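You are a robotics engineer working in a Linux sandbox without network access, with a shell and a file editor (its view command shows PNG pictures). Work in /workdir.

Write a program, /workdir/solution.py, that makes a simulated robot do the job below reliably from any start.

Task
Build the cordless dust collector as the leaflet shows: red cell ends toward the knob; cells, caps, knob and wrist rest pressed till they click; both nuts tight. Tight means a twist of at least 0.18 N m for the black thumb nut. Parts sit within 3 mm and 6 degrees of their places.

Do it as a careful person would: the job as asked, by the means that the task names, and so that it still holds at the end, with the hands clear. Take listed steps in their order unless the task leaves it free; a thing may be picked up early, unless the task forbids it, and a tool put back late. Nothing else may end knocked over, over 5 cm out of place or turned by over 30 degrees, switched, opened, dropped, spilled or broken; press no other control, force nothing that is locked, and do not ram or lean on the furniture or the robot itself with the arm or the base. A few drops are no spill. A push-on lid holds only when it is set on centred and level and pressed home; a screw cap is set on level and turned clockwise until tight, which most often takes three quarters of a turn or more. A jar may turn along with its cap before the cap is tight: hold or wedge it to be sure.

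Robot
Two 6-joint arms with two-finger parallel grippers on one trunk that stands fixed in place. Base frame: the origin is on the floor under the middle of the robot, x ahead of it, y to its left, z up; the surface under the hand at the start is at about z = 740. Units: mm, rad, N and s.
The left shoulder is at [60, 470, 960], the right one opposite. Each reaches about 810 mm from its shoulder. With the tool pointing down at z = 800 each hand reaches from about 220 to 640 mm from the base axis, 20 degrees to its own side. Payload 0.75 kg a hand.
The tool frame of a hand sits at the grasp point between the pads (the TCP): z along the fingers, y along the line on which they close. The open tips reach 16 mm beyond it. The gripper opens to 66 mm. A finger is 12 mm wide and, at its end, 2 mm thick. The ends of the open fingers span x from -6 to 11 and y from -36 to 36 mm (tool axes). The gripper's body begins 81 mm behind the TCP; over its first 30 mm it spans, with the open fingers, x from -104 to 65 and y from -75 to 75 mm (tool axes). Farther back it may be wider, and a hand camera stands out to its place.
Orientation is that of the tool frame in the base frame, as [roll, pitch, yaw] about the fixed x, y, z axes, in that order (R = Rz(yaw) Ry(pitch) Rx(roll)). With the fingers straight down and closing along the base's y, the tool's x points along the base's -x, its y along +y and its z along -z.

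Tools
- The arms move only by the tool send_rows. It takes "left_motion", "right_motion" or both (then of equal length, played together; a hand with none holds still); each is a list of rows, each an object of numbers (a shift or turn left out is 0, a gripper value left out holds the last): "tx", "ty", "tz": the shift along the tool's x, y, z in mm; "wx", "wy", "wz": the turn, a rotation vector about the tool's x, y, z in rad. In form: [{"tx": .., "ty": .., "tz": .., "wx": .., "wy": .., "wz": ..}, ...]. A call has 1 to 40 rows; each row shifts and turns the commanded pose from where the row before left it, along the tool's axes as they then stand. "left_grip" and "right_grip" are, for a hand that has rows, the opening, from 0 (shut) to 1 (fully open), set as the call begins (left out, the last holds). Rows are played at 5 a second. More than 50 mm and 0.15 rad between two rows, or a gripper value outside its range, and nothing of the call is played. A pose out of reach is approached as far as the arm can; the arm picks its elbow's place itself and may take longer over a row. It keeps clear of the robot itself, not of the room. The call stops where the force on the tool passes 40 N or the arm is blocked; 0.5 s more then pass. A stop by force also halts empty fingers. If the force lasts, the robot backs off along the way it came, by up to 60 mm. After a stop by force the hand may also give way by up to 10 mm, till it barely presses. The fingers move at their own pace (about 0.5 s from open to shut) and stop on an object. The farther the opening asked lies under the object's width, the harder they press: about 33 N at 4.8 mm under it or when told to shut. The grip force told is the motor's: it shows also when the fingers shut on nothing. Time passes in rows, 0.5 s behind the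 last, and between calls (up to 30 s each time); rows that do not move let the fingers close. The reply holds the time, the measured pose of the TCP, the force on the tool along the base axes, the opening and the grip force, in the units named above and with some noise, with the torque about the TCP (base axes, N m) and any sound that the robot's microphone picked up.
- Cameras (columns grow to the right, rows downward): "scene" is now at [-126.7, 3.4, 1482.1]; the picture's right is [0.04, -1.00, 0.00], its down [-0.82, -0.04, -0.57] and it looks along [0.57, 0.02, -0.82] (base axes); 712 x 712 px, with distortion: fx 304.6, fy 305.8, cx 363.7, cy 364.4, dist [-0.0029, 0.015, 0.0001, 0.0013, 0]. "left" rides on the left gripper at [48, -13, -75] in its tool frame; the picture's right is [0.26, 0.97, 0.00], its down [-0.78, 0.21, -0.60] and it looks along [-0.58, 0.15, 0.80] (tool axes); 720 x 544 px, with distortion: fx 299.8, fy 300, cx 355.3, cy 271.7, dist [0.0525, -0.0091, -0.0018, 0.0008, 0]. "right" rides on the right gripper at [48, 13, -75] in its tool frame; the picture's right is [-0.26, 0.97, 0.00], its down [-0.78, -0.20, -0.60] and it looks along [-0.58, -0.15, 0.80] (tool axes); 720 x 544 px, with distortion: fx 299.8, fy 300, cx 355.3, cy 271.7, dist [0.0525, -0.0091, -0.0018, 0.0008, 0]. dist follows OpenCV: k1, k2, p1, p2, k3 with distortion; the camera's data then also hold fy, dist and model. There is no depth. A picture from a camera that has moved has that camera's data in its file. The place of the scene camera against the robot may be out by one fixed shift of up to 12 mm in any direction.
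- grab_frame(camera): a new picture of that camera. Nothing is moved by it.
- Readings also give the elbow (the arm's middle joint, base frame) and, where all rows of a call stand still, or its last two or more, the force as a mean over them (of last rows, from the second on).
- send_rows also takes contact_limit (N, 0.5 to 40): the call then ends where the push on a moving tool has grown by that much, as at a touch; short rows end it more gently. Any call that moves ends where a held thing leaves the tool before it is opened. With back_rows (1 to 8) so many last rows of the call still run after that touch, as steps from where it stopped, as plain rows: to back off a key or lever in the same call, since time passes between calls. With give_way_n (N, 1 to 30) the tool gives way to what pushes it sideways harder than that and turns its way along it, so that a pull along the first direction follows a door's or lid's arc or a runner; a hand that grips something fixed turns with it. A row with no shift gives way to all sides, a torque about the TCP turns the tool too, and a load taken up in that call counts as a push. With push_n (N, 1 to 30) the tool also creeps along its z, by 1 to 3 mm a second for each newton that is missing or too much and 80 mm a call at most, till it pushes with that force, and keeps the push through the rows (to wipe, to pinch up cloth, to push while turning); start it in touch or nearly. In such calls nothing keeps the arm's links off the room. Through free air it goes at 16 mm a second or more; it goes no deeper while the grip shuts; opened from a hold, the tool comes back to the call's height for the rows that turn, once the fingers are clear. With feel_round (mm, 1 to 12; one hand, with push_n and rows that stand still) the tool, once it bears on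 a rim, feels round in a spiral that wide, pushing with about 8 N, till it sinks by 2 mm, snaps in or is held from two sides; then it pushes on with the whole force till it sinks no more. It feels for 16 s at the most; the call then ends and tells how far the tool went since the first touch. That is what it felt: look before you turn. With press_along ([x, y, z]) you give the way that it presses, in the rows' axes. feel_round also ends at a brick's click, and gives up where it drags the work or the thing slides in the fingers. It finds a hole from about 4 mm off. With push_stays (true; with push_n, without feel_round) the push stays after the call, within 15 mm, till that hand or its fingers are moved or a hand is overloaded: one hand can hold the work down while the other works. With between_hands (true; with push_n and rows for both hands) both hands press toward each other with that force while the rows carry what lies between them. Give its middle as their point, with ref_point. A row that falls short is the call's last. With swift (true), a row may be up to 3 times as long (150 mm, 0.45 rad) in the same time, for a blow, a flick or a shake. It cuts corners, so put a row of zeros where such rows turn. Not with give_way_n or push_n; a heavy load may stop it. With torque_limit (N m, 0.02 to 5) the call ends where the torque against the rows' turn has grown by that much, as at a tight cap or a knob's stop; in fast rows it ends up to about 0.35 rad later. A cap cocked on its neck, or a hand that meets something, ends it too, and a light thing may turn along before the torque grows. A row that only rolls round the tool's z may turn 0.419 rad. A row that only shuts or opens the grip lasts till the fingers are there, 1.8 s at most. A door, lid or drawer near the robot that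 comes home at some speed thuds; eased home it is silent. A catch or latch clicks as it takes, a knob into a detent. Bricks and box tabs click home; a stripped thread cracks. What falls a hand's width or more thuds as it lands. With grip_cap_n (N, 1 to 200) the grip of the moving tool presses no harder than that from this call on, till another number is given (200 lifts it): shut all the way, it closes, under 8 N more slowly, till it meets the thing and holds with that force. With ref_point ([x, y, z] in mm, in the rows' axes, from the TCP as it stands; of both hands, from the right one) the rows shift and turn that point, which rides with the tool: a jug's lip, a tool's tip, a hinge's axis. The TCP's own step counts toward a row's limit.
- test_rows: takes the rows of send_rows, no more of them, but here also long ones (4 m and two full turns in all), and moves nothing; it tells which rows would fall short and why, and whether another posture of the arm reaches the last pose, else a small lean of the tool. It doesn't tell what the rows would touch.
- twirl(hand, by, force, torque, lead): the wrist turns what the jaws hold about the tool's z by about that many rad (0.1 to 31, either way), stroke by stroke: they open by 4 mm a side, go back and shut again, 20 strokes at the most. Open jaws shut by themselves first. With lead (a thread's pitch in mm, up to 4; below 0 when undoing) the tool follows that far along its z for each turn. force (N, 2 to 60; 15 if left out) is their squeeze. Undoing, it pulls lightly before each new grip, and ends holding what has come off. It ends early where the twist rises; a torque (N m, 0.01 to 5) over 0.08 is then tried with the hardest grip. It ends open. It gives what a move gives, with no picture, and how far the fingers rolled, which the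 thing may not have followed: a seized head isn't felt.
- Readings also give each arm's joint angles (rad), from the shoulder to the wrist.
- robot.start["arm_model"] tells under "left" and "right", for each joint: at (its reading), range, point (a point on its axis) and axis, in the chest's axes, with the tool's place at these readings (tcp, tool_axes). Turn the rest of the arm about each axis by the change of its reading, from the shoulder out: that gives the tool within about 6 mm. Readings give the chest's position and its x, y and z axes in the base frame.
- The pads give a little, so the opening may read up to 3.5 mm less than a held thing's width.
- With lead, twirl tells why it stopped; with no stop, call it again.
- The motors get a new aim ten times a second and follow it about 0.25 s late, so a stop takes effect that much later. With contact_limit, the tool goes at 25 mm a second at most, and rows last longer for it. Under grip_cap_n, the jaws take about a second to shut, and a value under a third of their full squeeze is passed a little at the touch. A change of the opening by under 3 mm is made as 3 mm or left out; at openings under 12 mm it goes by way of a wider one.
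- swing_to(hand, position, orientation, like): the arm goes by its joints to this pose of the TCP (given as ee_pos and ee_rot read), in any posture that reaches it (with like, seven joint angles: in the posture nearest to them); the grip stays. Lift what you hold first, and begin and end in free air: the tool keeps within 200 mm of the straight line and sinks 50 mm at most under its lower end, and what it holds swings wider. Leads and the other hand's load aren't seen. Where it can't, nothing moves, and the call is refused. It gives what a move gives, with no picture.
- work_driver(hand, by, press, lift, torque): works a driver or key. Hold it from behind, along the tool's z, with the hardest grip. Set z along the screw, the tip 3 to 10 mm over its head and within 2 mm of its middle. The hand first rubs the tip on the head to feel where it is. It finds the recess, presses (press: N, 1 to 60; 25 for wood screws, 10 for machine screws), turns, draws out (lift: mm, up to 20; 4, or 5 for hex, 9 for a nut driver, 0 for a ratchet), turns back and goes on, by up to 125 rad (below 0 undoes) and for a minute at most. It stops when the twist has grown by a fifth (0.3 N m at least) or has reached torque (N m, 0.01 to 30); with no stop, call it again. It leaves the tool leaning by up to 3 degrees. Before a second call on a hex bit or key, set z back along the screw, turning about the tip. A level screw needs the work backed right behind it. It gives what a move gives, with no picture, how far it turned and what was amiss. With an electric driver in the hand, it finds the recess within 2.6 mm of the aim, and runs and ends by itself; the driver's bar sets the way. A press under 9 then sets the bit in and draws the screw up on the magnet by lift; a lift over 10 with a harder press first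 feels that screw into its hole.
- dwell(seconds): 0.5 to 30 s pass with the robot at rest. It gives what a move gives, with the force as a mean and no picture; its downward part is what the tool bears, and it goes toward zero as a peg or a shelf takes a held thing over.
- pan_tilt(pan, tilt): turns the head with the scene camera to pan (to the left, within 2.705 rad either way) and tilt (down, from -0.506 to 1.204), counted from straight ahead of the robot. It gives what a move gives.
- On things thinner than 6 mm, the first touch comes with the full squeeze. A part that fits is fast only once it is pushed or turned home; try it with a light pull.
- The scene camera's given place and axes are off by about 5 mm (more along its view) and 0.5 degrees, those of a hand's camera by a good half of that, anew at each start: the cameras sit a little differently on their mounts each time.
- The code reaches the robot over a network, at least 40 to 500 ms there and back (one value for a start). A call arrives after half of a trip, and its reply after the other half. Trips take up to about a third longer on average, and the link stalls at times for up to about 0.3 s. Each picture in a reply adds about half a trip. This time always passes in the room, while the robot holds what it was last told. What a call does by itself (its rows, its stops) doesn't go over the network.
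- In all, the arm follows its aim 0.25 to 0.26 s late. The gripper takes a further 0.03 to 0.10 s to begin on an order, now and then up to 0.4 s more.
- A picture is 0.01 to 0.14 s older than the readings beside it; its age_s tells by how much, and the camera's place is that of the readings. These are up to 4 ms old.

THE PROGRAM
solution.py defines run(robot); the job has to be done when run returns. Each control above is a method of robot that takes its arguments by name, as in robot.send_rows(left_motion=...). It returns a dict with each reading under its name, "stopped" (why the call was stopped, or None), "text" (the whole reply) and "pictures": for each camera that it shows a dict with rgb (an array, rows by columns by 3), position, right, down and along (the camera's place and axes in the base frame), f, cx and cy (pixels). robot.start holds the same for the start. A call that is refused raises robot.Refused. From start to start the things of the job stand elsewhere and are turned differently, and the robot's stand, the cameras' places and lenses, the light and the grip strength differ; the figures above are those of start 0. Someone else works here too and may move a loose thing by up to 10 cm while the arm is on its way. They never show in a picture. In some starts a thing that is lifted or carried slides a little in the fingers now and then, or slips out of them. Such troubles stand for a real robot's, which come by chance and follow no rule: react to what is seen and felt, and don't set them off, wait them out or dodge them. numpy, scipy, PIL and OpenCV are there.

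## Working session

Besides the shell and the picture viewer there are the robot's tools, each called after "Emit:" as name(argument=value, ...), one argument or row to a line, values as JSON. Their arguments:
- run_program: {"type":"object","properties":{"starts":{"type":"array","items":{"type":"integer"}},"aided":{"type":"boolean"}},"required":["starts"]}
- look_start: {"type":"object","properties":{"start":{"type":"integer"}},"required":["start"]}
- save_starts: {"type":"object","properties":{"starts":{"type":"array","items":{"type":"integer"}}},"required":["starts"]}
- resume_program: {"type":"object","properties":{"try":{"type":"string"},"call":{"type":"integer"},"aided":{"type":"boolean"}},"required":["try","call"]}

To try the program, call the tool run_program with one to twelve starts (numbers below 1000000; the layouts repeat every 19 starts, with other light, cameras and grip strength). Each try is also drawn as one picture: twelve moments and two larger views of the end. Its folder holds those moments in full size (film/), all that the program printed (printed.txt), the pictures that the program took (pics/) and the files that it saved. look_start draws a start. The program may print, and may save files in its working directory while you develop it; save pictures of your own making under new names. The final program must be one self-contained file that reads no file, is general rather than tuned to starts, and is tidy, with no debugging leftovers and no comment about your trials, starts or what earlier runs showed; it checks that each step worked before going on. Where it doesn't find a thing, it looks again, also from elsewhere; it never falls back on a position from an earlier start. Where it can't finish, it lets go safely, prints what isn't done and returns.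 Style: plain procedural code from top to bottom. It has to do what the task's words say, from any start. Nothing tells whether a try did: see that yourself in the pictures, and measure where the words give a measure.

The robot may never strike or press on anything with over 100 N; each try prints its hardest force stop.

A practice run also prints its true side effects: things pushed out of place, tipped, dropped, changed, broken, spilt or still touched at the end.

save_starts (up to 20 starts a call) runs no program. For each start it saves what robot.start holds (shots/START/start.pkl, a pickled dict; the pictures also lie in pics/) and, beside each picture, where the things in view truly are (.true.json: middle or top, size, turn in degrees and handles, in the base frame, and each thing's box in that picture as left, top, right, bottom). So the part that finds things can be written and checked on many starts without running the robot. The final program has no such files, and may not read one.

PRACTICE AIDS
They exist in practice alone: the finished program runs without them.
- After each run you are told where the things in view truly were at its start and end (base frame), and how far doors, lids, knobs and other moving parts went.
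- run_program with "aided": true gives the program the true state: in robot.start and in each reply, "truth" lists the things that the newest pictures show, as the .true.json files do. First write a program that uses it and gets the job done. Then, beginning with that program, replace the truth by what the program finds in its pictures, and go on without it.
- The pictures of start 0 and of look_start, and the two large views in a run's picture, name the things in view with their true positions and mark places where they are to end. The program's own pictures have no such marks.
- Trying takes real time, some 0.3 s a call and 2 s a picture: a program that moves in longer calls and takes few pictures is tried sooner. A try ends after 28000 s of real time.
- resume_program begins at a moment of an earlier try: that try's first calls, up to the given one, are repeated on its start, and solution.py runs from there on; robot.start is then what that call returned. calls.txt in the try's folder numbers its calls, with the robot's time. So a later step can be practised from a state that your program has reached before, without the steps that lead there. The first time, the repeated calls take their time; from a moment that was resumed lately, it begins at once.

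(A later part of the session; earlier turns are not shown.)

Emit:
run_program(
  starts=[0],
  aided=true,
)

```text
start 0: the program ran to its end; ended at 11 s after 15 calls; force stops 0; side effects: none; picture: runs/003_start0/film.png
truly, at the start (base frame, mm): collector base middle [431.0, 62.0, 793.0], turned -88.0 degrees; fan rotor middle [539.0, -160.0, 753.0], turned -90.0 degrees; fan rotor middle [538.0, -248.0, 753.0], turned -90.0 degrees; fan rotor middle [538.0, -336.0, 753.0], turned -90.0 degrees; fan housing middle [543.0, 372.0, 780.0], turned -88.0 degrees; pleated filter middle [431.0, 368.0, 764.0], turned -88.0 degrees; collector grille middle [323.0, 365.0, 760.0], turned -88.0 degrees; rotor cap middle [464.0, -140.0, 751.0], turned -90.0 degrees; rotor cap middle [464.0, -183.0, 751.0], turned -90.0 degrees; rotor cap middle [464.0, -226.0, 751.0], turned -90.0 degrees; battery cell middle [392.0, -160.0, 757.0], turned -90.0 degrees; battery cell middle [392.0, -248.0, 757.0], turned -90.0 degrees; battery cell middle [459.0, -413.0, 749.0], turned 8.0 degrees; black thumb nut middle [366.0, -366.0, 751.0], turned -24.0 degrees; black thumb nut middle [463.0, -313.0, 751.0], turned -90.0 degrees; wrist rest middle [303.0, -247.0, 767.0], turned -90.0 degrees
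truly, at the end (base frame, mm): collector base middle [431.0, 62.0, 793.0], turned -88.0 degrees; fan rotor middle [539.0, -160.0, 753.0], turned -90.0 degrees; fan rotor middle [538.0, -248.0, 753.0], turned -90.0 degrees; fan rotor middle [538.0, -336.0, 753.0], turned -90.0 degrees; fan housing middle [543.0, 372.0, 780.0], turned -88.0 degrees; pleated filter middle [431.0, 368.0, 764.0], turned -88.0 degrees; collector grille middle [323.0, 365.0, 760.0], turned -88.0 degrees; rotor cap middle [464.0, -140.0, 751.0], turned -90.0 degrees; rotor cap middle [464.0, -183.0, 751.0], turned -90.0 degrees; rotor cap middle [464.0, -226.0, 751.0], turned -90.0 degrees; battery cell middle [392.0, -160.0, 757.0], turned -90.0 degrees; battery cell middle [392.0, -248.0, 757.0], turned -90.0 degrees; battery cell middle [459.0, -413.0, 749.0], turned 8.0 degrees; black thumb nut middle [366.0, -366.0, 751.0], turned -24.0 degrees; black thumb nut middle [463.0, -313.0, 751.0], turned -90.0 degrees; wrist rest middle [303.0, -247.0, 767.0], turned -90.0 degrees
ll', 'centre': [459.0, -413.0, 749.0], 'size': [65.0, 18.0, 18.0], 'yaw': 8.0, 'tilt': 0, 'foot_top_z': [740.0, 758.0]}, {'name': 'black thumb nut', 'centre': [366.0, -366.0, 751.0], 'size': [26.0, 26.0, 14.0], 'yaw': -24.0, 'tilt': 0, 'foot_top_z': [744.0, 758.0]}, {'name': 'black thumb nut', 'centre': [463.0, -313.0, 751.0], 'size': [26.0, 26.0, 14.0], 'yaw': -90.0, 'tilt': 0, 'foot_top_z': [744.0, 758.0]}, {'name': 'wrist rest', 'centre': [303.0, -247.0, 767.0], 'size': [244.0, 56.0, 46.0], 'yaw': -90.0, 'tilt': 0, 'foot_top_z': [744.0, 790.0]}]
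['Refused', 'start']
right goto [ 343 -238 1000] got [ 344.1 -238.1 1003.7] rot err [ 0.21 -0.4   0.21] None [1.8, 0.2, 3.5] [] 1.4
clock: 1.4
left_ee_pos: [280.2, 72.3, 1059.9]
left_ee_rot: [3.117, -0.014, 3.138]
left_wrist_force: [-3.4, 5.0, -4.2]
left_ft_torque: [-0.03, -0.06, 0.0]
left_opening: 66.0
left_finger_force: 0.0
left_joint angles: [1.065, 0.367, 0.0, 1.068, 0.002, 1.735, 1.061]
left_elbow: [138.9, 326.9, 1219.1]
right_ee_pos: [344.1, -238.1, 1003.7]
right_ee_rot: [3.138, 0.007, -3.138]
right_wrist_force: [1.8, 0.2, 3.5]
right_ft_torque: [-0.06, 0.1, 0.02]
right_opening: 66.0
right_finger_force: 0.0
right_joint angles: [0.686, 0.037, 0.0, 1.717, 0.0, 1.382, 0.681]
right_elbow: [114.2, -426.0, 1257.8]
right joints allow a turn about the tool's z of: [2.269, -3.665]
chest position: [0.1, -0.1, 960.0]
chest axes: [[1.0, 0.0, 0.0], [0.0, 1.0, 0.0], [0.0, 0.0, 1.0]]
head pan, tilt: [0.044, 0.969]
taken
dict_keys(['stopped', 'text', 'taken', 'truth', 'pictures'])
left hand would fall short: row 10, 11, 12, 13, 14 (row 10: the arm is stretched; short by 23.0 mm and 0.017 rad; no clear posture reaches the last pose from here; it does with the tool turned by [-0.436, -0.262, -0.105] rad about the base axes)
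left hand would fall short: row 10, 11, 12, 13, 14, 15, 16 (row 10: the arm is stretched; short by 4.0 mm and 0.0 rad; no clear posture reaches the last pose from here)
left goto [ 450   62 1000] got [ 434.6   61.8 1006.3] rot err [-0.38 -0.11  0.02] None [-6.5, 6.5, -1.9] [] 4.0
left goto [520  62 960] got [ 436.8   61.6 1003.3] rot err [-0.32  0.   -0.21] None [-5.0, 3.8, -0.1] [] 5.0
left goto [560  62 900] got [ 439.7   62.9 1001.7] rot err [-0.44 -0.06 -0.09] None [-3.2, 2.6, 2.1] [] 6.0
left goto [500  62 950] got [504.5  66.  933.7] rot err [0.89 1.26 0.56] None [10.6, -11.8, 0.2] [] 7.8
left goto [ 400  300 1000] got [ 398.8  296.  1004.2] rot err [-1.18 -1.08 -0.39] None [7.4, -4.0, 0.8] [] 10.8
```

```bash
cd /workdir; ls -la runs/003_start0 runs/003_start0/*/; cat runs/003_start0/calls.txt; cat runs/003_start0/printed.txt | tail -n +3 | cut -c1-300
```

```text
runs/003_start0:
total 948
drwxr-xr-x 4 agent agent   4096 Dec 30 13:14 .
drwxr-xr-x 4 agent agent   4096 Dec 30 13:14 ..
-rw-r--r-- 1 agent agent    286 Jan  1  1970 calls.txt
drwxr-xr-x 2 agent agent   4096 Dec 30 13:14 film
-rw-r--r-- 1 agent agent 933982 Jan  1  1970 film.png
drwxr-xr-x 2 agent agent   4096 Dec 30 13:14 pics
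-rw-r--r-- 1 agent agent   4227 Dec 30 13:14 printed.txt
-rw-r--r-- 1 agent agent   2567 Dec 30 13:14 solution.py

runs/003_start0/film/:
total 2560
drwxr-xr-x 2 agent agent   4096 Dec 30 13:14 .
drwxr-xr-x 4 agent agent   4096 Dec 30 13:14 ..
-rw-r--r-- 1 agent agent 215334 Jan  1  1970 00_0s.png
-rw-r--r-- 1 agent agent 215334 Jan  1  1970 01_0s.png
-rw-r--r-- 1 agent agent 212708 Jan  1  1970 02_5s.png
-rw-r--r-- 1 agent agent 212708 Jan  1  1970 03_5s.png
-rw-r--r-- 1 agent agent 212708 Jan  1  1970 04_5s.png
-rw-r--r-- 1 agent agent 213119 Jan  1  1970 05_11s.png
-rw-r--r-- 1 agent agent 213119 Jan  1  1970 06_11s.png
-rw-r--r-- 1 agent agent 218649 Jan  1  1970 07_11s.png
-rw-r--r-- 1 agent agent 218649 Jan  1  1970 08_11s.png
-rw-r--r-- 1 agent agent 218649 Jan  1  1970 09_11s.png
-rw-r--r-- 1 agent agent 218677 Jan  1  1970 10_11s.png
-rw-r--r-- 1 agent agent 218677 Jan  1  1970 11_11s.png

runs/003_start0/pics/:
total 5872
drwxr-xr-x 2 agent agent   4096 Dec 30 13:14 .
drwxr-xr-x 4 agent agent   4096 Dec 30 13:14 ..
-rw-r--r-- 1 agent agent    274 Jan  1  1970 000_left.json
-rw-r--r-- 1 agent agent 565311 Jan  1  1970 000_left.png
-rw-r--r-- 1 agent agent    276 Jan  1  1970 000_right.json
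-rw-r--r-- 1 agent agent 542520 Jan  1  1970 000_right.png
-rw-r--r-- 1 agent agent    270 Jan  1  1970 000_scene.json
-rw-r--r-- 1 agent agent 752036 Jan  1  1970 000_scene.png
-rw-r--r-- 1 agent agent    276 Jan  1  1970 002_right.json
-rw-r--r-- 1 agent agent 526989 Jan  1  1970 002_right.png
-rw-r--r-- 1 agent agent    273 Jan  1  1970 006_left.json
-rw-r--r-- 1 agent agent 566950 Jan  1  1970 006_left.png
-rw-r--r-- 1 agent agent    273 Jan  1  1970 009_left.json
-rw-r--r-- 1 agent agent 564942 Jan  1  1970 009_left.png
-rw-r--r-- 1 agent agent    275 Jan  1  1970 011_left.json
-rw-r--r-- 1 agent agent 565527 Jan  1  1970 011_left.png
-rw-r--r-- 1 agent agent    274 Jan  1  1970 013_left.json
-rw-r--r-- 1 agent agent 544681 Jan  1  1970 013_left.png
-rw-r--r-- 1 agent agent    274 Jan  1  1970 016_left.json
-rw-r--r-- 1 agent agent 555023 Jan  1  1970 016_left.png
-rw-r--r-- 1 agent agent    272 Jan  1  1970 017_scene.json
-rw-r--r-- 1 agent agent 758723 Jan  1  1970 017_scene.png
1 1.4 s send_rows
2 1.5 s grab_frame
3 1.6 s test_rows
4 1.8 s test_rows
5 4.0 s send_rows
6 4.0 s grab_frame
7 5.0 s send_rows
8 5.1 s grab_frame
9 6.0 s send_rows
10 6.1 s grab_frame
11 7.8 s send_rows
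12 7.9 s grab_frame
13 10.8 s send_rows
14 10.9 s grab_frame
15 11.1 s grab_frame
right goto [ 343 -238 1000] got [ 344.1 -238.1 1003.7] rot err [ 0.21 -0.4   0.21] None [1.8, 0.2, 3.5] [] 1.4
clock: 1.4
left_ee_pos: [280.2, 72.3, 1059.9]
left_ee_rot: [3.117, -0.014, 3.138]
left_wrist_force: [-3.4, 5.0, -4.2]
left_ft_torque: [-0.03, -0.06, 0.0]
left_opening: 66.0
left_finger_force: 0.0
left_joint angles: [1.065, 0.367, 0.0, 1.068, 0.002, 1.735, 1.061]
left_elbow: [138.9, 326.9, 1219.1]
right_ee_pos: [344.1, -238.1, 1003.7]
right_ee_rot: [3.138, 0.007, -3.138]
right_wrist_force: [1.8, 0.2, 3.5]
right_ft_torque: [-0.06, 0.1, 0.02]
right_opening: 66.0
right_finger_force: 0.0
right_joint angles: [0.686, 0.037, 0.0, 1.717, 0.0, 1.382, 0.681]
right_elbow: [114.2, -426.0, 1257.8]
right joints allow a turn about the tool's z of: [2.269, -3.665]
chest position: [0.1, -0.1, 960.0]
chest axes: [[1.0, 0.0, 0.0], [0.0, 1.0, 0.0], [0.0, 0.0, 1.0]]
head pan, tilt: [0.044, 0.969]
taken
dict_keys(['stopped', 'text', 'taken', 'truth', 'pictures'])
left hand would fall short: row 10, 11, 12, 13, 14 (row 10: the arm is stretched; short by 23.0 mm and 0.017 rad; no clear posture reaches the last pose from here; it does with the tool turned by [-0.436, -0.262, -0.105] rad about the base axes)
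left hand would fall short: row 10, 11, 12, 13, 14, 15, 16 (row 10: the arm is stretched; short by 4.0 mm and 0.0 rad; no clear posture reaches the last pose from here)
left goto [ 450   62 1000] got [ 434.6   61.8 1006.3] rot err [-0.38 -0.11  0.02] None [-6.5, 6.5, -1.9] [] 4.0
left goto [520  62 960] got [ 436.8   61.6 1003.3] rot err [-0.32  0.   -0.21] None [-5.0, 3.8, -0.1] [] 5.0
left goto [560  62 900] got [ 439.7   62.9 1001.7] rot err [-0.44 -0.06 -0.09] None [-3.2, 2.6, 2.1] [] 6.0
left goto [500  62 950] got [504.5  66.  933.7] rot err [0.89 1.26 0.56] None [10.6, -11.8, 0.2] [] 7.8
left goto [ 400  300 1000] got [ 398.8  296.  1004.2] rot err [-1.18 -1.08 -0.39] None [7.4, -4.0, 0.8] [] 10.8
```

View /workdir/runs/003_start0/film.png

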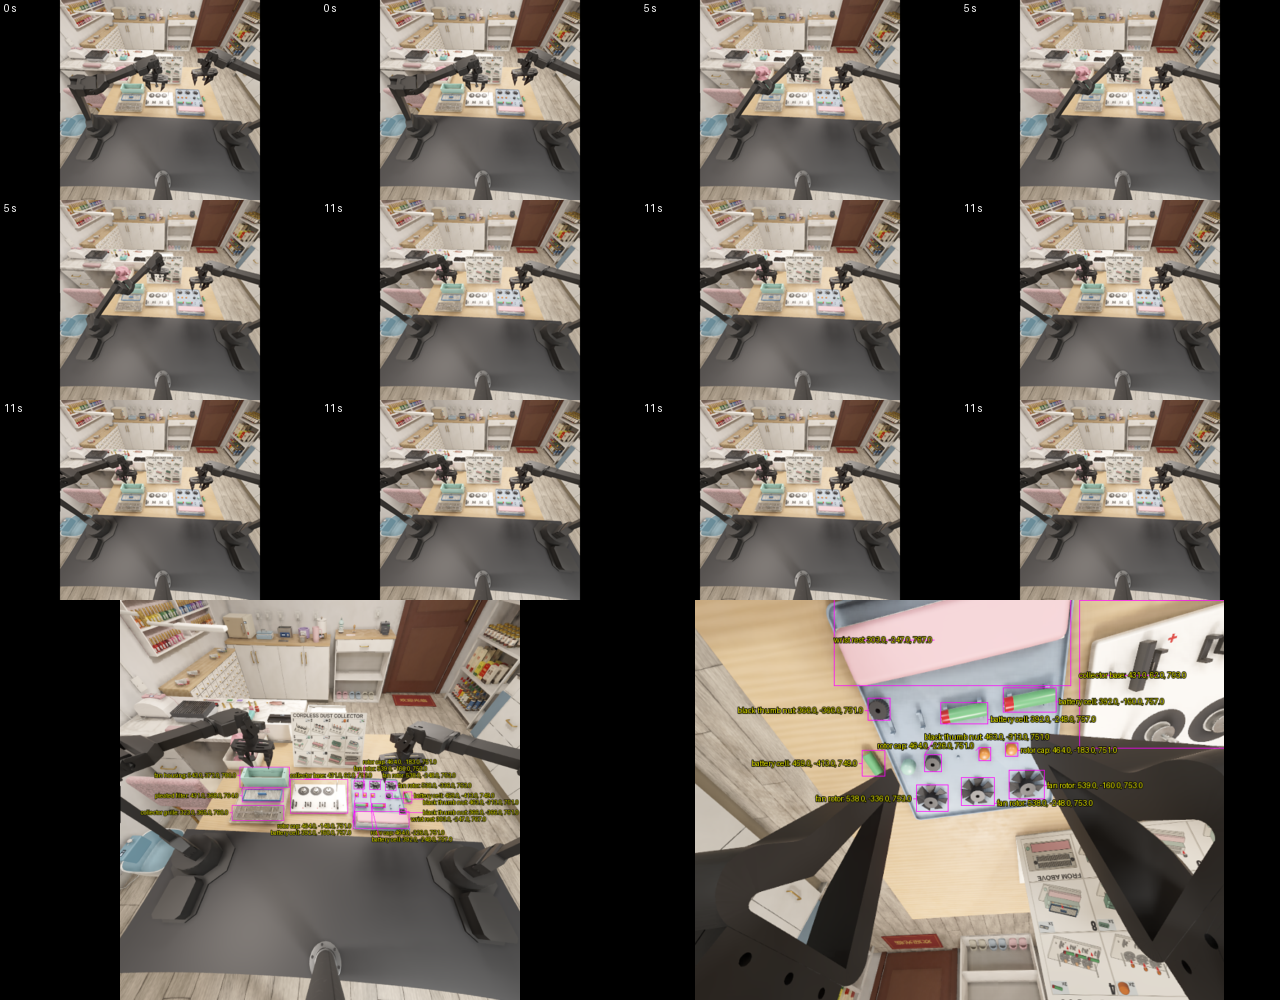

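```bash
cd /workdir; python3 -c "
import cv2
im=cv2.imread('runs/003_start0/pics/013_left.png')
cv2.imwrite('v.png',cv2.resize(im[::-1,::-1],None,fx=2,fy=2,interpolation=cv2.INTER_CUBIC))"
```

```text
(no output)
```

View /workdir/v.png

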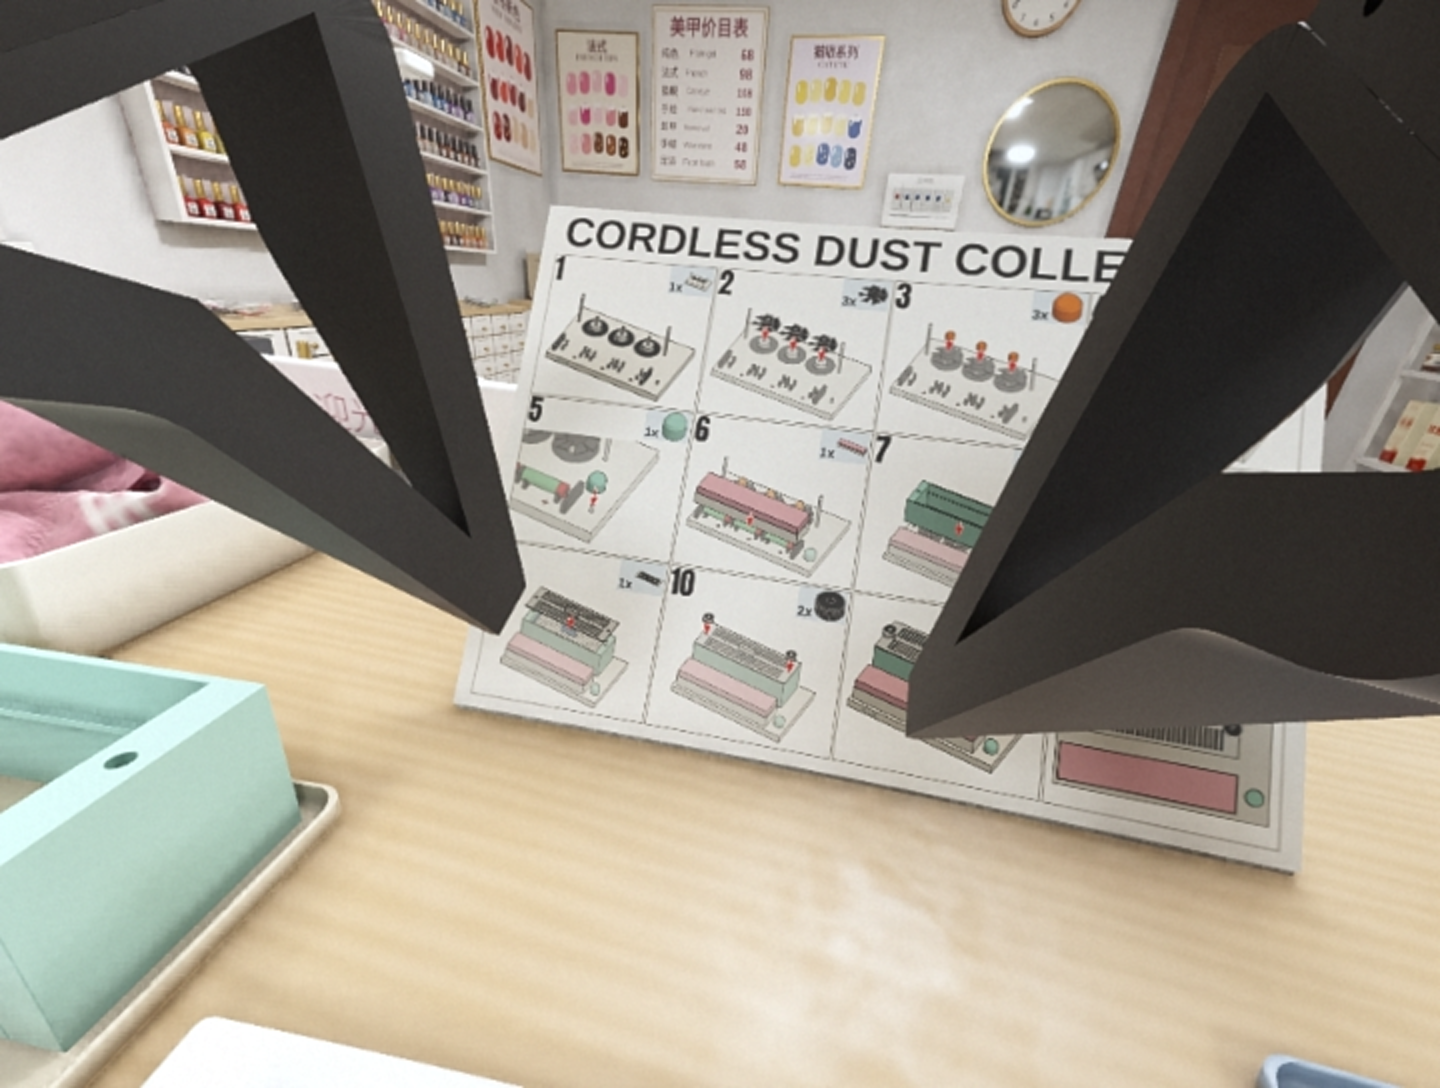

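```bash
mkdir -p /workdir/dev; cd /workdir; rm lib0.py m1.png m2.png; cat > dev/lib0.py <<'EOF'
import numpy as np, cv2, time, pickle
from scipy.spatial.transform import Rotation as Rot
def pose(r,h):
    return np.array(r[h+'_ee_pos'],float), Rot.from_euler('xyz',r[h+'_ee_rot']).as_matrix()
def Rz(a): return Rot.from_euler('z',a).as_matrix()
def Ry(a): return Rot.from_euler('y',a).as_matrix()
def Rx(a): return Rot.from_euler('x',a).as_matrix()
DOWN=np.diag([-1.,1,-1])
SH={'left':np.array([60,470,960.]),'right':np.array([60,-470,960.])}
SG={'left':-1,'right':1}
def fk(h,q):
    s=SG[h]
    R=Rz(s*q[0])@Ry(q[1]); p=SH[h]+R@np.array([59.55,0,300])
    R=R@Ry(q[3]); p=p+R@np.array([0,0,300.])
    R=R@Rz(s*q[4])@Ry(q[5])@Rz(s*q[6]); p=p+R@np.array([0,0,199.8])
    return p,R
def ik(h,p,R):
    s=SG[h]; w=p-R[:,2]*199.8-SH[h]
    az=np.arctan2(w[1],w[0]); r=np.hypot(w[0],w[1]); d=np.hypot(r,w[2])
    L1=np.hypot(59.55,300);L2=300;off=np.arctan2(59.55,300)
    c=(d*d-L1*L1-L2*L2)/(2*L1*L2)
    if abs(c)>1: return None
    e=np.arccos(c); a=np.arctan2(r,w[2])-np.arctan2(L2*np.sin(e),L1+L2*np.cos(e))
    q1=a-off;q3=e+off
    M=(Rz(az)@Ry(q1+q3)).T@R
    a4,a5,a6=Rot.from_matrix(M).as_euler('ZYZ')
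    return np.array([s*az,q1,0,q3,s*a4,a5,s*a6])
def toolR(h,p,tilt,roll):
    """tilt outward from the shoulder, roll about tool z"""
    az=np.arctan2(p[1]-SH[h][1],p[0]-SH[h][0])
    return Rz(az)@Ry(np.pi-tilt)@Rz(roll)
def rows_to(p0,R0,p1,R1,step=25,ang=0.1,nmin=1):
    rv=Rot.from_matrix(R0.T@R1).as_rotvec()
    n=int(max(nmin,np.ceil(np.linalg.norm(p1-p0)/step),np.ceil(np.linalg.norm(rv)/ang)))
    rows=[];R=R0
    for i in range(n):
        t=R.T@(p1-p0)/n
        rows.append(dict(tx=t[0],ty=t[1],tz=t[2],wx=rv[0]/n,wy=rv[1]/n,wz=rv[2]/n))
        R=R@Rot.from_rotvec(rv/n).as_matrix()
    return [{k:float(v) for k,v in r.items()} for r in rows]
class S:
    cmd={};log=[]
def rep(h,p,R,tag=''):
    p1,R1=pose(S.last,h); q=np.array(S.last[h+'_joint angles']); qc=ik(h,np.array(p,float),R)
    print(tag,h,np.round(p,1),'err',np.round(p1-p,1),np.round(np.degrees(Rot.from_matrix(R1@R.T).as_rotvec()),2),'dq',None if qc is None else np.round((q-qc)*1000).astype(int),S.last['stopped'],S.last[h+'_wrist_force'],S.last['clock'])
def goto(robot,h,p,R,**kw):
    p0,R0=S.cmd[h];p=np.array(p,float)
    rows=rows_to(p0,R0,p,R)
    while rows:
        S.last=robot.send_rows(**{h+'_motion':rows[:40]},**kw); rows=rows[40:]
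    S.cmd[h]=(p,R)
    rep(h,p,R,'goto')
def swing(robot,h,p,R):
    p=np.array(p,float);q=ik(h,p,R)
    try:
        S.last=robot.swing_to(hand=h,position=[float(x) for x in p],orientation=[float(x) for x in Rot.from_matrix(R).as_euler('xyz')],like=[float(x) for x in q])
    except Exception as e:
        print('swing refused',p,e);return False
    S.cmd[h]=(p,R);rep(h,p,R,'swing');return True
def snap(robot,h):
    r=robot.grab_frame(camera=h);pic=r['pictures'][h]
    S.log.append(dict(h=h,pic=pic,state={k:v for k,v in S.last.items() if k not in('pictures','text')},truth=r.get('truth')))
    return pic
def begin(robot):
    S.last=robot.start;S.log=[]
    for h in SH: S.cmd[h]=pose(S.last,h)
def end():
    pickle.dump(S.log,open('log.pkl','wb'))
CAM={'left':(np.array([48,-13,-75.]),np.array([[.26,.97,0],[-.78,.21,-.6],[-.58,.15,.8]]).T),'right':(np.array([48,13,-75.]),np.array([[-.26,.97,0],[-.78,-.2,-.6],[-.58,-.15,.8]]).T)}
EOF
python3 - <<'EOF'
import sys; sys.path.insert(0,'/workdir/dev')
from lib0 import *
for s in range(3):
    d=pickle.load(open(f'/workdir/shots/{s}/start.pkl','rb'))
    for h in SH:
        q=np.array(d['arm_model'][h]['at']);p,R=fk(h,q);p0,R0=pose(d,h)
        print(p-p0,Rot.from_matrix(R@R0.T).as_rotvec(),ik(h,p0,R0)-q)
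        c=d['pictures'][h]; print(R0.T@(c['position']-p0), (R0.T@np.array([c['right'],c['down'],c['along']]).T).T.round(4).ravel(),c['f'],c['fy'],c['cx'],c['cy'],c['dist'])
EOF
cat dev/lib0.py > solution.py; cat >> solution.py <<'EOF'
def view(robot,h,target,dist,tilt,roll,zmin):
    # camera axis through target
    t=np.array(target,float);p=t.copy()
    for i in range(4):
        R=toolR(h,p,np.radians(tilt),np.radians(roll))
        a=R@CAM[h][1][:,2];a=a*0.6+R[:,2]*0.4;a/=np.linalg.norm(a)
        p=t-a*dist-R@CAM[h][0]
    if p[2]<zmin: p[2]=zmin
    q=ik(h,p,R)
    if q is None or q[3]<0.45: print('unreach',h,target,tilt,roll);return
    pc,Rc=S.cmd[h]
    if pc[2]<900: goto(robot,h,[pc[0]-10,pc[1]-10*SG[h],900],Rc)
    if swing(robot,h,[p[0]-10,p[1]-10*SG[h],max(p[2],920)],R):
        goto(robot,h,p,R);snap(robot,h);print('PIC',len(S.log)-1,h,target,tilt,roll)
def run(robot):
    begin(robot)
    h='left'
    for a in [([431,62,760],260,30,170,880),([431,62,760],260,30,-170,880),([431,62,760],260,15,90,880),([431,62,760],260,15,-90,880),([431,62,760],260,0,0,880),
              ([470,125,770],150,25,170,800),([470,62,770],140,30,-170,800),([385,130,770],130,20,170,800),([385,50,770],130,25,170,800),([385,-40,770],130,35,170,800),
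              ([385,130,770],140,10,90,810),([385,50,770],140,10,-90,810),([385,130,770],130,0,0,810),([385,-30,770],130,20,0,810),([470,62,770],130,10,0,810),
              ([543,372,790],220,20,170,860),([431,368,760],180,20,170,840),([323,365,760],180,20,170,840),([543,372,790],200,0,0,860),([431,368,760],180,0,90,860),([323,365,760],180,0,-90,840)]:
        view(robot,h,*a)
    swing(robot,h,[300,350,1000],DOWN)
    h='right'
    for a in [([430,-250,750],280,30,170,880),([538,-248,750],130,30,170,790),([538,-248,750],130,0,0,790),([464,-200,750],120,30,170,790),([464,-330,750],120,30,170,790),([464,-330,750],120,0,0,790),
              ([392,-250,750],130,30,170,800),([392,-330,750],120,0,90,800),([303,-247,770],200,20,170,840),([303,-247,770],200,0,90,840),([303,-247,770],200,0,-90,840),([303,-247,770],160,0,0,840)]:
        view(robot,h,*a)
    end()
EOF
```

```text
[-0.04268736 -0.01456351 -0.07543501] [-0.0009155   0.00102721 -0.00215914] [ 0.00046511  0.00033126 -0.00017    -0.00076284 -0.00129937  0.00073303
  0.00244946]
[ 47.99883142 -12.51533311 -74.63604102] [ 0.2571  0.9664 -0.0013 -0.7756  0.2056 -0.5968 -0.5764  0.1544  0.8024] 299.8 300.0 355.3 271.7 [ 0.0525 -0.0091 -0.0018  0.0008  0.    ]
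[-0.07175855 -0.04636738 -0.00152966] [0.00017491 0.00043801 0.00069076] [ 0.00018933  0.00013234  0.         -0.00017166 -0.0003948  -0.00018952
  0.0008739 ]
[ 47.85830104  13.51904147 -75.42014677] [-0.2538  0.9672 -0.0019 -0.7761 -0.2048 -0.5963 -0.5772 -0.1498  0.8028] 299.8 300.0 355.3 271.7 [ 0.0525 -0.0091 -0.0018  0.0008  0.    ]
[-0.15604852  0.04773614  0.1357884 ] [ 9.62775765e-04  1.17193934e-03 -2.11203213e-05] [-2.67292214e-05 -8.19722804e-04 -1.70000000e-04  1.88870602e-03
 -4.50740702e-04 -2.51718207e-03 -2.78927574e-06]
[ 48.07052425 -12.7233589  -74.91222088] [ 2.558e-01  9.667e-01 -7.000e-04 -7.763e-01  2.050e-01 -5.961e-01
 -5.761e-01  1.530e-01  8.029e-01] 299.8 300.0 355.3 271.7 [ 0.0525 -0.0091 -0.0018  0.0008  0.    ]
[-0.07853699  0.14062266 -0.08120461] [0.00073552 0.00052769 0.00101503] [ 3.24122956e-05 -1.12930834e-04  0.00000000e+00 -1.54019250e-04
 -8.45752236e-04 -1.84620618e-05  1.16438361e-03]
[ 48.68463235  13.30555705 -75.13387202] [-2.568e-01  9.664e-01 -5.000e-04 -7.756e-01 -2.064e-01 -5.965e-01
 -5.766e-01 -1.527e-01  8.026e-01] 299.8 300.0 355.3 271.7 [ 0.0525 -0.0091 -0.0018  0.0008  0.    ]
[-0.08705416 -0.1137664  -0.22042089] [ 0.00087683  0.00098535 -0.00039436] [-0.00013587 -0.00150959 -0.00017     0.00190027 -0.00032499 -0.00166765
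  0.0002391 ]
[ 48.3662903  -12.73129957 -74.60814952] [ 2.560e-01  9.667e-01  8.000e-04 -7.746e-01  2.057e-01 -5.981e-01
 -5.784e-01  1.525e-01  8.014e-01] 299.8 300.0 355.3 271.7 [ 0.0525 -0.0091 -0.0018  0.0008  0.    ]
[-0.20948429 -0.22217454 -0.09254119] [-0.00011954  0.000376    0.00163051] [ 2.80561618e-04  6.19625970e-04  0.00000000e+00 -1.03004897e-03
 -5.82329418e-05  2.42136845e-05  1.92546904e-03]
[ 49.16223575  12.63069457 -75.18643582] [-2.555e-01  9.668e-01  7.000e-04 -7.746e-01 -2.042e-01 -5.986e-01
 -5.786e-01 -1.535e-01  8.010e-01] 299.8 300.0 355.3 271.7 [ 0.0525 -0.0091 -0.0018  0.0008  0.    ]
```

Emit:
run_program(
  starts=[0],
)

```text
start 0: the program ran to its end; ended at 165 s after 123 calls; force stops 0; side effects: none; picture: runs/004_start0/film.png
truly, at the start (base frame, mm): collector base middle [431.0, 62.0, 793.0], turned -88.0 degrees; fan rotor middle [539.0, -160.0, 753.0], turned -90.0 degrees; fan rotor middle [538.0, -248.0, 753.0], turned -90.0 degrees; fan rotor middle [538.0, -336.0, 753.0], turned -90.0 degrees; fan housing middle [543.0, 372.0, 780.0], turned -88.0 degrees; pleated filter middle [431.0, 368.0, 764.0], turned -88.0 degrees; collector grille middle [323.0, 365.0, 760.0], turned -88.0 degrees; rotor cap middle [464.0, -140.0, 751.0], turned -90.0 degrees; rotor cap middle [464.0, -183.0, 751.0], turned -90.0 degrees; rotor cap middle [464.0, -226.0, 751.0], turned -90.0 degrees; battery cell middle [392.0, -160.0, 757.0], turned -90.0 degrees; battery cell middle [392.0, -248.0, 757.0], turned -90.0 degrees; battery cell middle [459.0, -413.0, 749.0], turned 8.0 degrees; black thumb nut middle [366.0, -366.0, 751.0], turned -24.0 degrees; black thumb nut middle [463.0, -313.0, 751.0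], turned -90.0 degrees; wrist rest middle [303.0, -247.0, 767.0], turned -90.0 degrees
truly, at the end (base frame, mm): collector base middle [431.0, 62.0, 793.0], turned -88.0 degrees; fan rotor middle [539.0, -160.0, 753.0], turned -90.0 degrees; fan rotor middle [538.0, -248.0, 753.0], turned -90.0 degrees; fan rotor middle [538.0, -336.0, 753.0], turned -90.0 degrees; fan housing middle [543.0, 372.0, 780.0], turned -88.0 degrees; pleated filter middle [431.0, 368.0, 764.0], turned -88.0 degrees; collector grille middle [323.0, 365.0, 760.0], turned -88.0 degrees; rotor cap middle [464.0, -140.0, 751.0], turned -90.0 degrees; rotor cap middle [464.0, -183.0, 751.0], turned -90.0 degrees; rotor cap middle [464.0, -226.0, 751.0], turned -90.0 degrees; battery cell middle [392.0, -160.0, 757.0], turned -90.0 degrees; battery cell middle [392.0, -248.0, 757.0], turned -90.0 degrees; battery cell middle [459.0, -413.0, 749.0], turned 8.0 degrees; black thumb nut middle [366.0, -366.0, 751.0], turned -24.0 degrees; wrist rest middle [303.0, -247.0, 767.0], turned -90.0 degrees; speed knob middle [463.0, -356.0, 754.0], turned -90.0 degrees
1, 1.3, -4.3] 136.5
swing right [ 362.4 -272.3  920. ] err [-1.  -2.1 -7.8] [-0.86  1.23  0.11] dq [ -5  20   0   0   6   7 -14] None [5.5, 4.0, -0.3] 139.5
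goto right [ 372.4 -262.3  800. ] err [ 0.3 -2.7 -1.4] [-0.36  0.52 -0.49] dq [   -6     2     0    -2 -3067   -37  3069] None [1.6, 0.0, 2.7] 141.4
PIC 27 right [392, -250, 750] 30 170
goto right [ 362.4 -272.3  900. ] err [ -6.7  -2.9 -12.2] [-0.94  1.73  0.56] dq [  0  20   0  18  20  -3 -25] None [-0.2, -0.4, -4.5] 143.2
swing right [ 382.  -344.4  920. ] err [-6.  -0.1 -6.1] [-0.34  0.83 -0.2 ] dq [ 7  2  0 20  0 -8  9] None [-7.2, -1.0, -1.8] 145.0
goto right [ 392.  -334.4  800. ] err [-0.1 -0.3 -1.5] [-0.18  0.15 -0.09] dq [-1  4  0 -3  0  0  2] None [1.6, -0.4, 2.4] 146.6
PIC 28 right [392, -330, 750] 0 90
goto right [ 382.  -344.4  900. ] err [ -7.7  -0.6 -12.7] [-0.83  1.74 -0.09] dq [  7  22   0  21   0 -10   9] None [-1.6, 0.7, -5.3] 148.3
swing right [ 284.1 -267.1  920. ] err [ 0.1 -2.  -4.8] [-0.91  0.93 -0.02] dq [-5 16  0 -1  1  5 -8] None [6.3, 2.9, -0.1] 150.2
goto right [ 294.1 -257.1  882.4] err [ 0.7 -2.3 -0.6] [-0.31  0.4  -0.1 ] dq [-7  3  0 -2  3  8 -9] None [1.8, 0.0, 3.1] 151.2
PIC 29 right [303, -247, 770] 20 170
goto right [ 284.1 -267.1  900. ] err [ 0.9 -0.9 -5.6] [-0.64  0.72 -0.14] dq [-4 21  0 -2  0 -3 -5] None [4.9, 3.6, -1.1] 152.1
swing right [ 278.6 -235.4  920. ] err [-2.1 -5.5 -5.8] [-0.69  0.82 -0.91] dq [-8  5  0 17  3 -2  6] None [-4.0, -4.7, -1.7] 153.9
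goto right [ 288.6 -225.4  880.1] err [-1.3 -3.4 -2.2] [-0.65  0.78 -0.79] dq [-4  5  0  3  2  9  7] None [-0.6, -1.7, 1.7] 154.9
PIC 30 right [303, -247, 770] 0 90
goto right [ 278.6 -235.4  900. ] err [ 0.5 -1.5 -5.6] [-0.86  0.97 -0.73] dq [-6 22  0 -4  2  6  6] None [6.4, 4.3, -1.5] 155.9
swing right [ 303.9 -280.5  920. ] err [-2.3 -0.  -7.1] [-0.82  1.15 -0.24] dq [ 4 22  0  2  0  2  7] None [4.0, 4.6, -1.6] 159.0
goto right [ 313.9 -270.5  880.1] err [ 0.3 -0.4 -1.2] [-0.21  0.46 -0.24] dq [-1  6  0 -4  0  5  2] None [0.9, 0.6, 2.5] 160.0
PIC 31 right [303, -247, 770] 0 -90
goto right [ 303.9 -280.5  900. ] err [-0.8  0.9 -7.4] [-0.64  1.   -0.24] dq [ 2 27  0 -3  0 -5  7] None [5.3, 5.5, -1.7] 161.0
swing right [ 283.8 -262.6  920. ] err [-3.7 -5.1 -9.9] [-1.3   1.53  0.37] dq [ -5  22   0  15   2   0 -14] None [0.4, 0.2, -3.8] 162.9
goto right [ 293.8 -252.6  843.1] err [ 0.  -2.2 -0.2] [-0.05  0.35  0.26] dq [ -7   0   0   3   3   5 -14] None [1.3, -0.4, 3.3] 164.3
PIC 32 right [303, -247, 770] 0 0
```

```bash
cd /workdir; cut -c1-170 runs/004_start0/printed.txt | head -60; cat > dev/mont.py <<'EOF'
import sys,pickle,cv2,numpy as np
def mont(ims,cols,labels=None,out='/workdir/v.png',scale=1):
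    ims=[cv2.resize(i,None,fx=scale,fy=scale,interpolation=cv2.INTER_CUBIC if scale>1 else cv2.INTER_AREA) if scale!=1 else i.copy() for i in ims]
    H=max(i.shape[0] for i in ims);W=max(i.shape[1] for i in ims)
    rows=(len(ims)+cols-1)//cols
    M=np.zeros((rows*H,cols*W,3),np.uint8)
    for k,i in enumerate(ims):
        i=np.ascontiguousarray(i)
        if labels is not None: cv2.putText(i,str(labels[k]),(5,22),0,0.7,(255,255,0),2)
        M[k//cols*H:k//cols*H+i.shape[0],k%cols*W:k%cols*W+i.shape[1]]=i
    cv2.imwrite(out,M[...,::-1])
if __name__=='__main__':
    L=pickle.load(open(sys.argv[1]+'/log.pkl','rb'));idx=eval(sys.argv[2])
    mont([L[i]['pic']['rgb'] for i in idx],int(sys.argv[3]),list(idx),scale=float(sys.argv[4]) if len(sys.argv)>4 else 1)
EOF
python3 dev/mont.py runs/004_start0 "range(0,6)" 2
```

```text
swing left [404.1 117.4 925.7] err [ -3.8  -0.2 -15. ] [ 1.32  1.73 -0.09] dq [ 5 29  0 -2  5  8  1] None [5.2, -7.8, -2.3] 3.8
goto left [414.1 107.4 925.7] err [-6.   1.8 -9.9] [ 0.91  1.31 -0.03] dq [ 6  9  0 15  5  4  2] None [-5.9, 5.3, 0.0] 4.6
PIC 0 left [431, 62, 760] 30 170
swing left [395.7 104.3 927.7] err [  0.4   4.2 -16.1] [1.72 1.24 0.01] dq [-6 30  0  3 -1  3 -7] None [5.8, -5.1, -1.8] 9.8
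goto left [405.7  94.3 927.7] err [-2.9  6.9 -9.5] [ 1.16  0.72 -0.02] dq [-5  2  0 23 -2 -3 -5] None [-4.8, 6.0, -0.7] 10.7
PIC 1 left [431, 62, 760] 30 -170
swing left [413.4 143.4 920. ] err [-5.6  1.  -8.6] [0.82 0.89 0.13] dq [ 8  8  0 17 -3 -2 10] None [-4.8, 3.0, 0.0] 14.9
goto left [423.4 133.4 917. ] err [-5.4  2.5 -8.4] [0.82 0.89 0.13] dq [ 5  5  0 19 -3 -3  7] None [-6.0, 4.6, -0.2] 15.7
PIC 2 left [431, 62, 760] 15 90
swing left [364.3  68.5 923.1] err [-0.3  6.1 -9.1] [ 1.28  0.98 -0.04] dq [ -8  11   0  11   3   8 -10] None [-4.6, 7.8, -0.9] 19.0
goto left [374.3  58.5 923.1] err [-2.7  5.7 -9.4] [1.06 0.81 0.02] dq [-3  4  0 25  2 -6 -4] None [-5.7, 7.1, 0.2] 19.8
PIC 3 left [431, 62, 760] 15 -90
swing left [381.2  99.9 925.7] err [-4.8  1.8 -8.2] [0.92 0.77 0.02] dq [ 6  6  0 20  0 -4  5] None [-7.6, 6.6, -1.5] 21.9
goto left [391.2  89.9 925.7] err [-5.4  2.4 -9.3] [1.02 0.84 0.02] dq [ 5  5  0 26  0 -7  5] None [-6.2, 8.3, -1.0] 22.7
PIC 4 left [431, 62, 760] 0 0
swing left [445.4 150.3 920. ] err [ -3.6  -0.2 -16.6] [1.25 1.82 0.21] dq [ 4 32  0  0  0  7  7] None [6.6, -6.1, -2.1] 25.8
goto left [455.4 140.3 830.7] err [-3.1  0.  -3.2] [ 0.59  0.61 -0.19] dq [ 5  5  0  1 -3  9  3] None [-1.5, 1.8, 1.8] 27.2
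PIC 5 left [470, 125, 770] 25 170
goto left [445.4 150.3 900. ] err [ -4.8   0.7 -18.9] [ 1.34  1.64 -0.01] dq [ 6 33  0  8 -5 -5  8] None [3.1, -3.2, -3.2] 28.6
swing left [442.4  89.1 920. ] err [ -1.2   6.3 -10.2] [1.38 0.81 0.07] dq [-5  7  0 14 -5  4 -3] None [-5.0, 6.1, 0.0] 33.7
goto left [452.4  79.1 818.9] err [-1.6  4.5 -7. ] [0.74 0.63 0.01] dq [-3  8  0  8  0  1 -5] None [-1.2, 2.1, 2.7] 35.3
PIC 6 left [470, 62, 770] 30 -170
goto left [442.4  89.1 900. ] err [ -1.1   4.4 -19.9] [1.45 1.42 0.28] dq [-5 31  0  8  0 -7  0] None [4.4, -4.9, -3.9] 36.9
swing left [363.6 150.9 920. ] err [  0.2   3.3 -12.8] [1.09 1.3  0.8 ] dq [-5 26  0  3  2 -2  6] None [7.2, -6.8, -2.2] 42.0
goto left [373.6 140.9 812.5] err [-0.6  2.8 -5.5] [0.4  0.6  0.45] dq [-4 12  0  4  2 -3  2] None [1.0, 0.5, 3.2] 43.6
PIC 7 left [385, 130, 770] 20 170
goto left [363.6 150.9 900. ] err [ -2.7   6.4 -16.8] [1.65 1.6  0.48] dq [-5 29  0 15 -1 -3  4] None [0.8, -0.6, -5.1] 45.2
swing left [362.5  74.9 920. ] err [-3.4  5.8 -9.2] [1.24 0.84 0.08] dq [-2  4  0 21 -2  0  1] None [-5.0, 6.9, 0.5] 46.2
goto left [372.5  64.9 811. ] err [-5.   2.7 -4.7] [ 0.7   0.62 -0.21] dq [ 4  1  0 11  0  1  2] None [-0.5, -0.2, 2.8] 47.8
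PIC 8 left [385, 50, 770] 25 170
goto left [362.5  74.9 900. ] err [ -3.5   5.8 -20.1] [ 2.08  1.47 -0.  ] dq [-2 30  0 15 -2 -2 -1] None [-0.1, -0.7, -5.0] 49.4
swing left [360.3  -8.3 920. ] err [ -3.4   6.8 -11.6] [ 1.68  1.01 -0.01] dq [-1  6  0 21  1  7 -3] None [-4.7, 7.0, 0.2] 50.4
goto left [370.3 -18.3 807. ] err [-7.1  4.  -8.8] [ 1.32  0.8  -0.47] dq [ 6  5  0 14  0  5 -4] None [-2.3, 3.0, 2.8] 52.0
PIC 9 left [385, -40, 770] 35 170
goto left [360.3  -8.3 900. ] err [ -2.1   4.8 -22.2] [ 2.18  1.15 -0.26] dq [-1 34  0  9  2  1 -8] None [3.0, -4.7, -3.4] 53.6
swing left [370.6 149.3 920. ] err [ -3.1  -0.4 -13.4] [ 1.36  1.14 -0.79] dq [  6  29   0   1  -2   1 -10] None [6.1, -6.5, -1.7] 55.4
goto left [380.6 139.3 823.7] err [-2.6 -0.7 -4. ] [ 0.58  0.55 -0.5 ] dq [ 5 11  0 -7  0 10 -5] None [0.6, -1.5, 2.5] 56.8
PIC 10 left [385, 130, 770] 10 90
goto left [370.6 149.3 900. ] err [ -6.    4.4 -17.9] [ 1.73  1.67 -0.22] dq [ 3 28  0 18 -2 -5 -1] None [1.6, -1.6, -4.9] 58.4
swing left [366.8  65.4 920. ] err [-1.1  6.1 -9. ] [1.11 0.71 0.24] dq [-6  6  0 21 -1 -4 -2] None [-5.4, 7.7, -0.2] 61.5
goto left [376.8  55.4 823.8] err [-1.1  2.4 -4.7] [0.7  0.39 0.12] dq [ 0  7  0  3 -2  3  2] None [0.0, 0.5, 2.6] 62.9
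PIC 11 left [385, 50, 770] 10 -90
goto left [366.8  65.4 900. ] err [ -1.6   6.6 -21.5] [2.2  1.55 0.24] dq [-4 34  0 13 -1  0 -2] None [0.7, 0.6, -4.5] 64.4
swing left [375.8 140.2 920. ] err [ -3.3  -0.5 -15.7] [ 1.26  1.42 -0.  ] dq [ 5 34  0  3  3 -1  2] None [7.0, -8.1, -1.4] 66.4
goto left [385.8 130.2 815.3] err [-5.   0.6 -2.1] [ 0.27  0.54 -0.06] dq [6 0 0 9 3 4 2] None [-1.1, -1.3, 2.5] 68.0
PIC 12 left [385, 130, 770] 0 0
goto left [375.8 140.2 900. ] err [ -6.9   4.  -19. ] [ 1.6   1.81 -0.12] dq [ 3 28  0 24  3 -8 -1] None [0.5, -1.0, -4.5] 69.5
swing left [367.3  -6.9 920. ] err [ -5.    4.6 -11.8] [ 1.58  1.05 -0.37] dq [ 3  9  0 19  2  6 -5] None [-5.3, 7.5, 0.8] 70.6
goto left [377.3 -16.9 812.8] err [-4.8  1.5 -6.3] [ 0.77  0.6  -0.22] dq [5 8 0 3 2 7 0] None [-0.8, -0.1, 3.6] 72.2
PIC 13 left [385, -30, 770] 20 0
goto left [367.3  -6.9 900. ] err [ -3.7   6.8 -27.1] [ 2.52  1.6  -0.18] dq [-1 37  0 20  3 -3 -7] None [1.6, -0.9, -4.0] 73.8
swing left [455.2  77.8 920. ] err [ -2.1   4.6 -10.8] [0.96 1.02 0.18] dq [-4  8  0 20  0 -3  0] None [-8.9, 7.9, -0.5] 75.0
goto left [465.2  67.8 814.7] err [-2.7  4.4 -6.1] [0.73 0.69 0.07] dq [-2  3  0 16  0  0 -2] None [-0.3, 0.2, 2.0] 76.5
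PIC 14 left [470, 62, 770] 10 0
goto left [455.2  77.8 900. ] err [ -4.7   6.9 -26. ] [2.18 2.15 0.07] dq [-4 34  0 23  0 -3 -2] None [1.9, -1.7, -4.2] 78.1
swing left [520.4 397.8 921.4] err [ -3.   -2.4 -14.5] [0.17 1.98 0.04] dq [ 6 30  0  1  0  1  5] None [9.0, -2.7, -1.7] 81.1
goto left [530.4 387.8 921.4] err [-5.3  4.  -8.1] [0.23 1.29 0.18] dq [-7  5  0 19  3 -2 -7] None [-8.6, 2.6, -0.5] 81.9
PIC 15 left [543, 372, 790] 20 170
swing left [407.8 388.7 920. ] err [-1.4  2.7 -8. ] [0.39 1.38 0.3 ] dq [-5 20  0  3 -4  1  1] None [7.1, 0.0, -1.0] 83.4
goto left [417.8 378.7 851.9] err [-2.5  2.3 -0.5] [ 0.33  0.47 -0.04] dq [-2 -3  0  6 -9  7  3] None [0.5, 1.5, 3.2] 84.6
```

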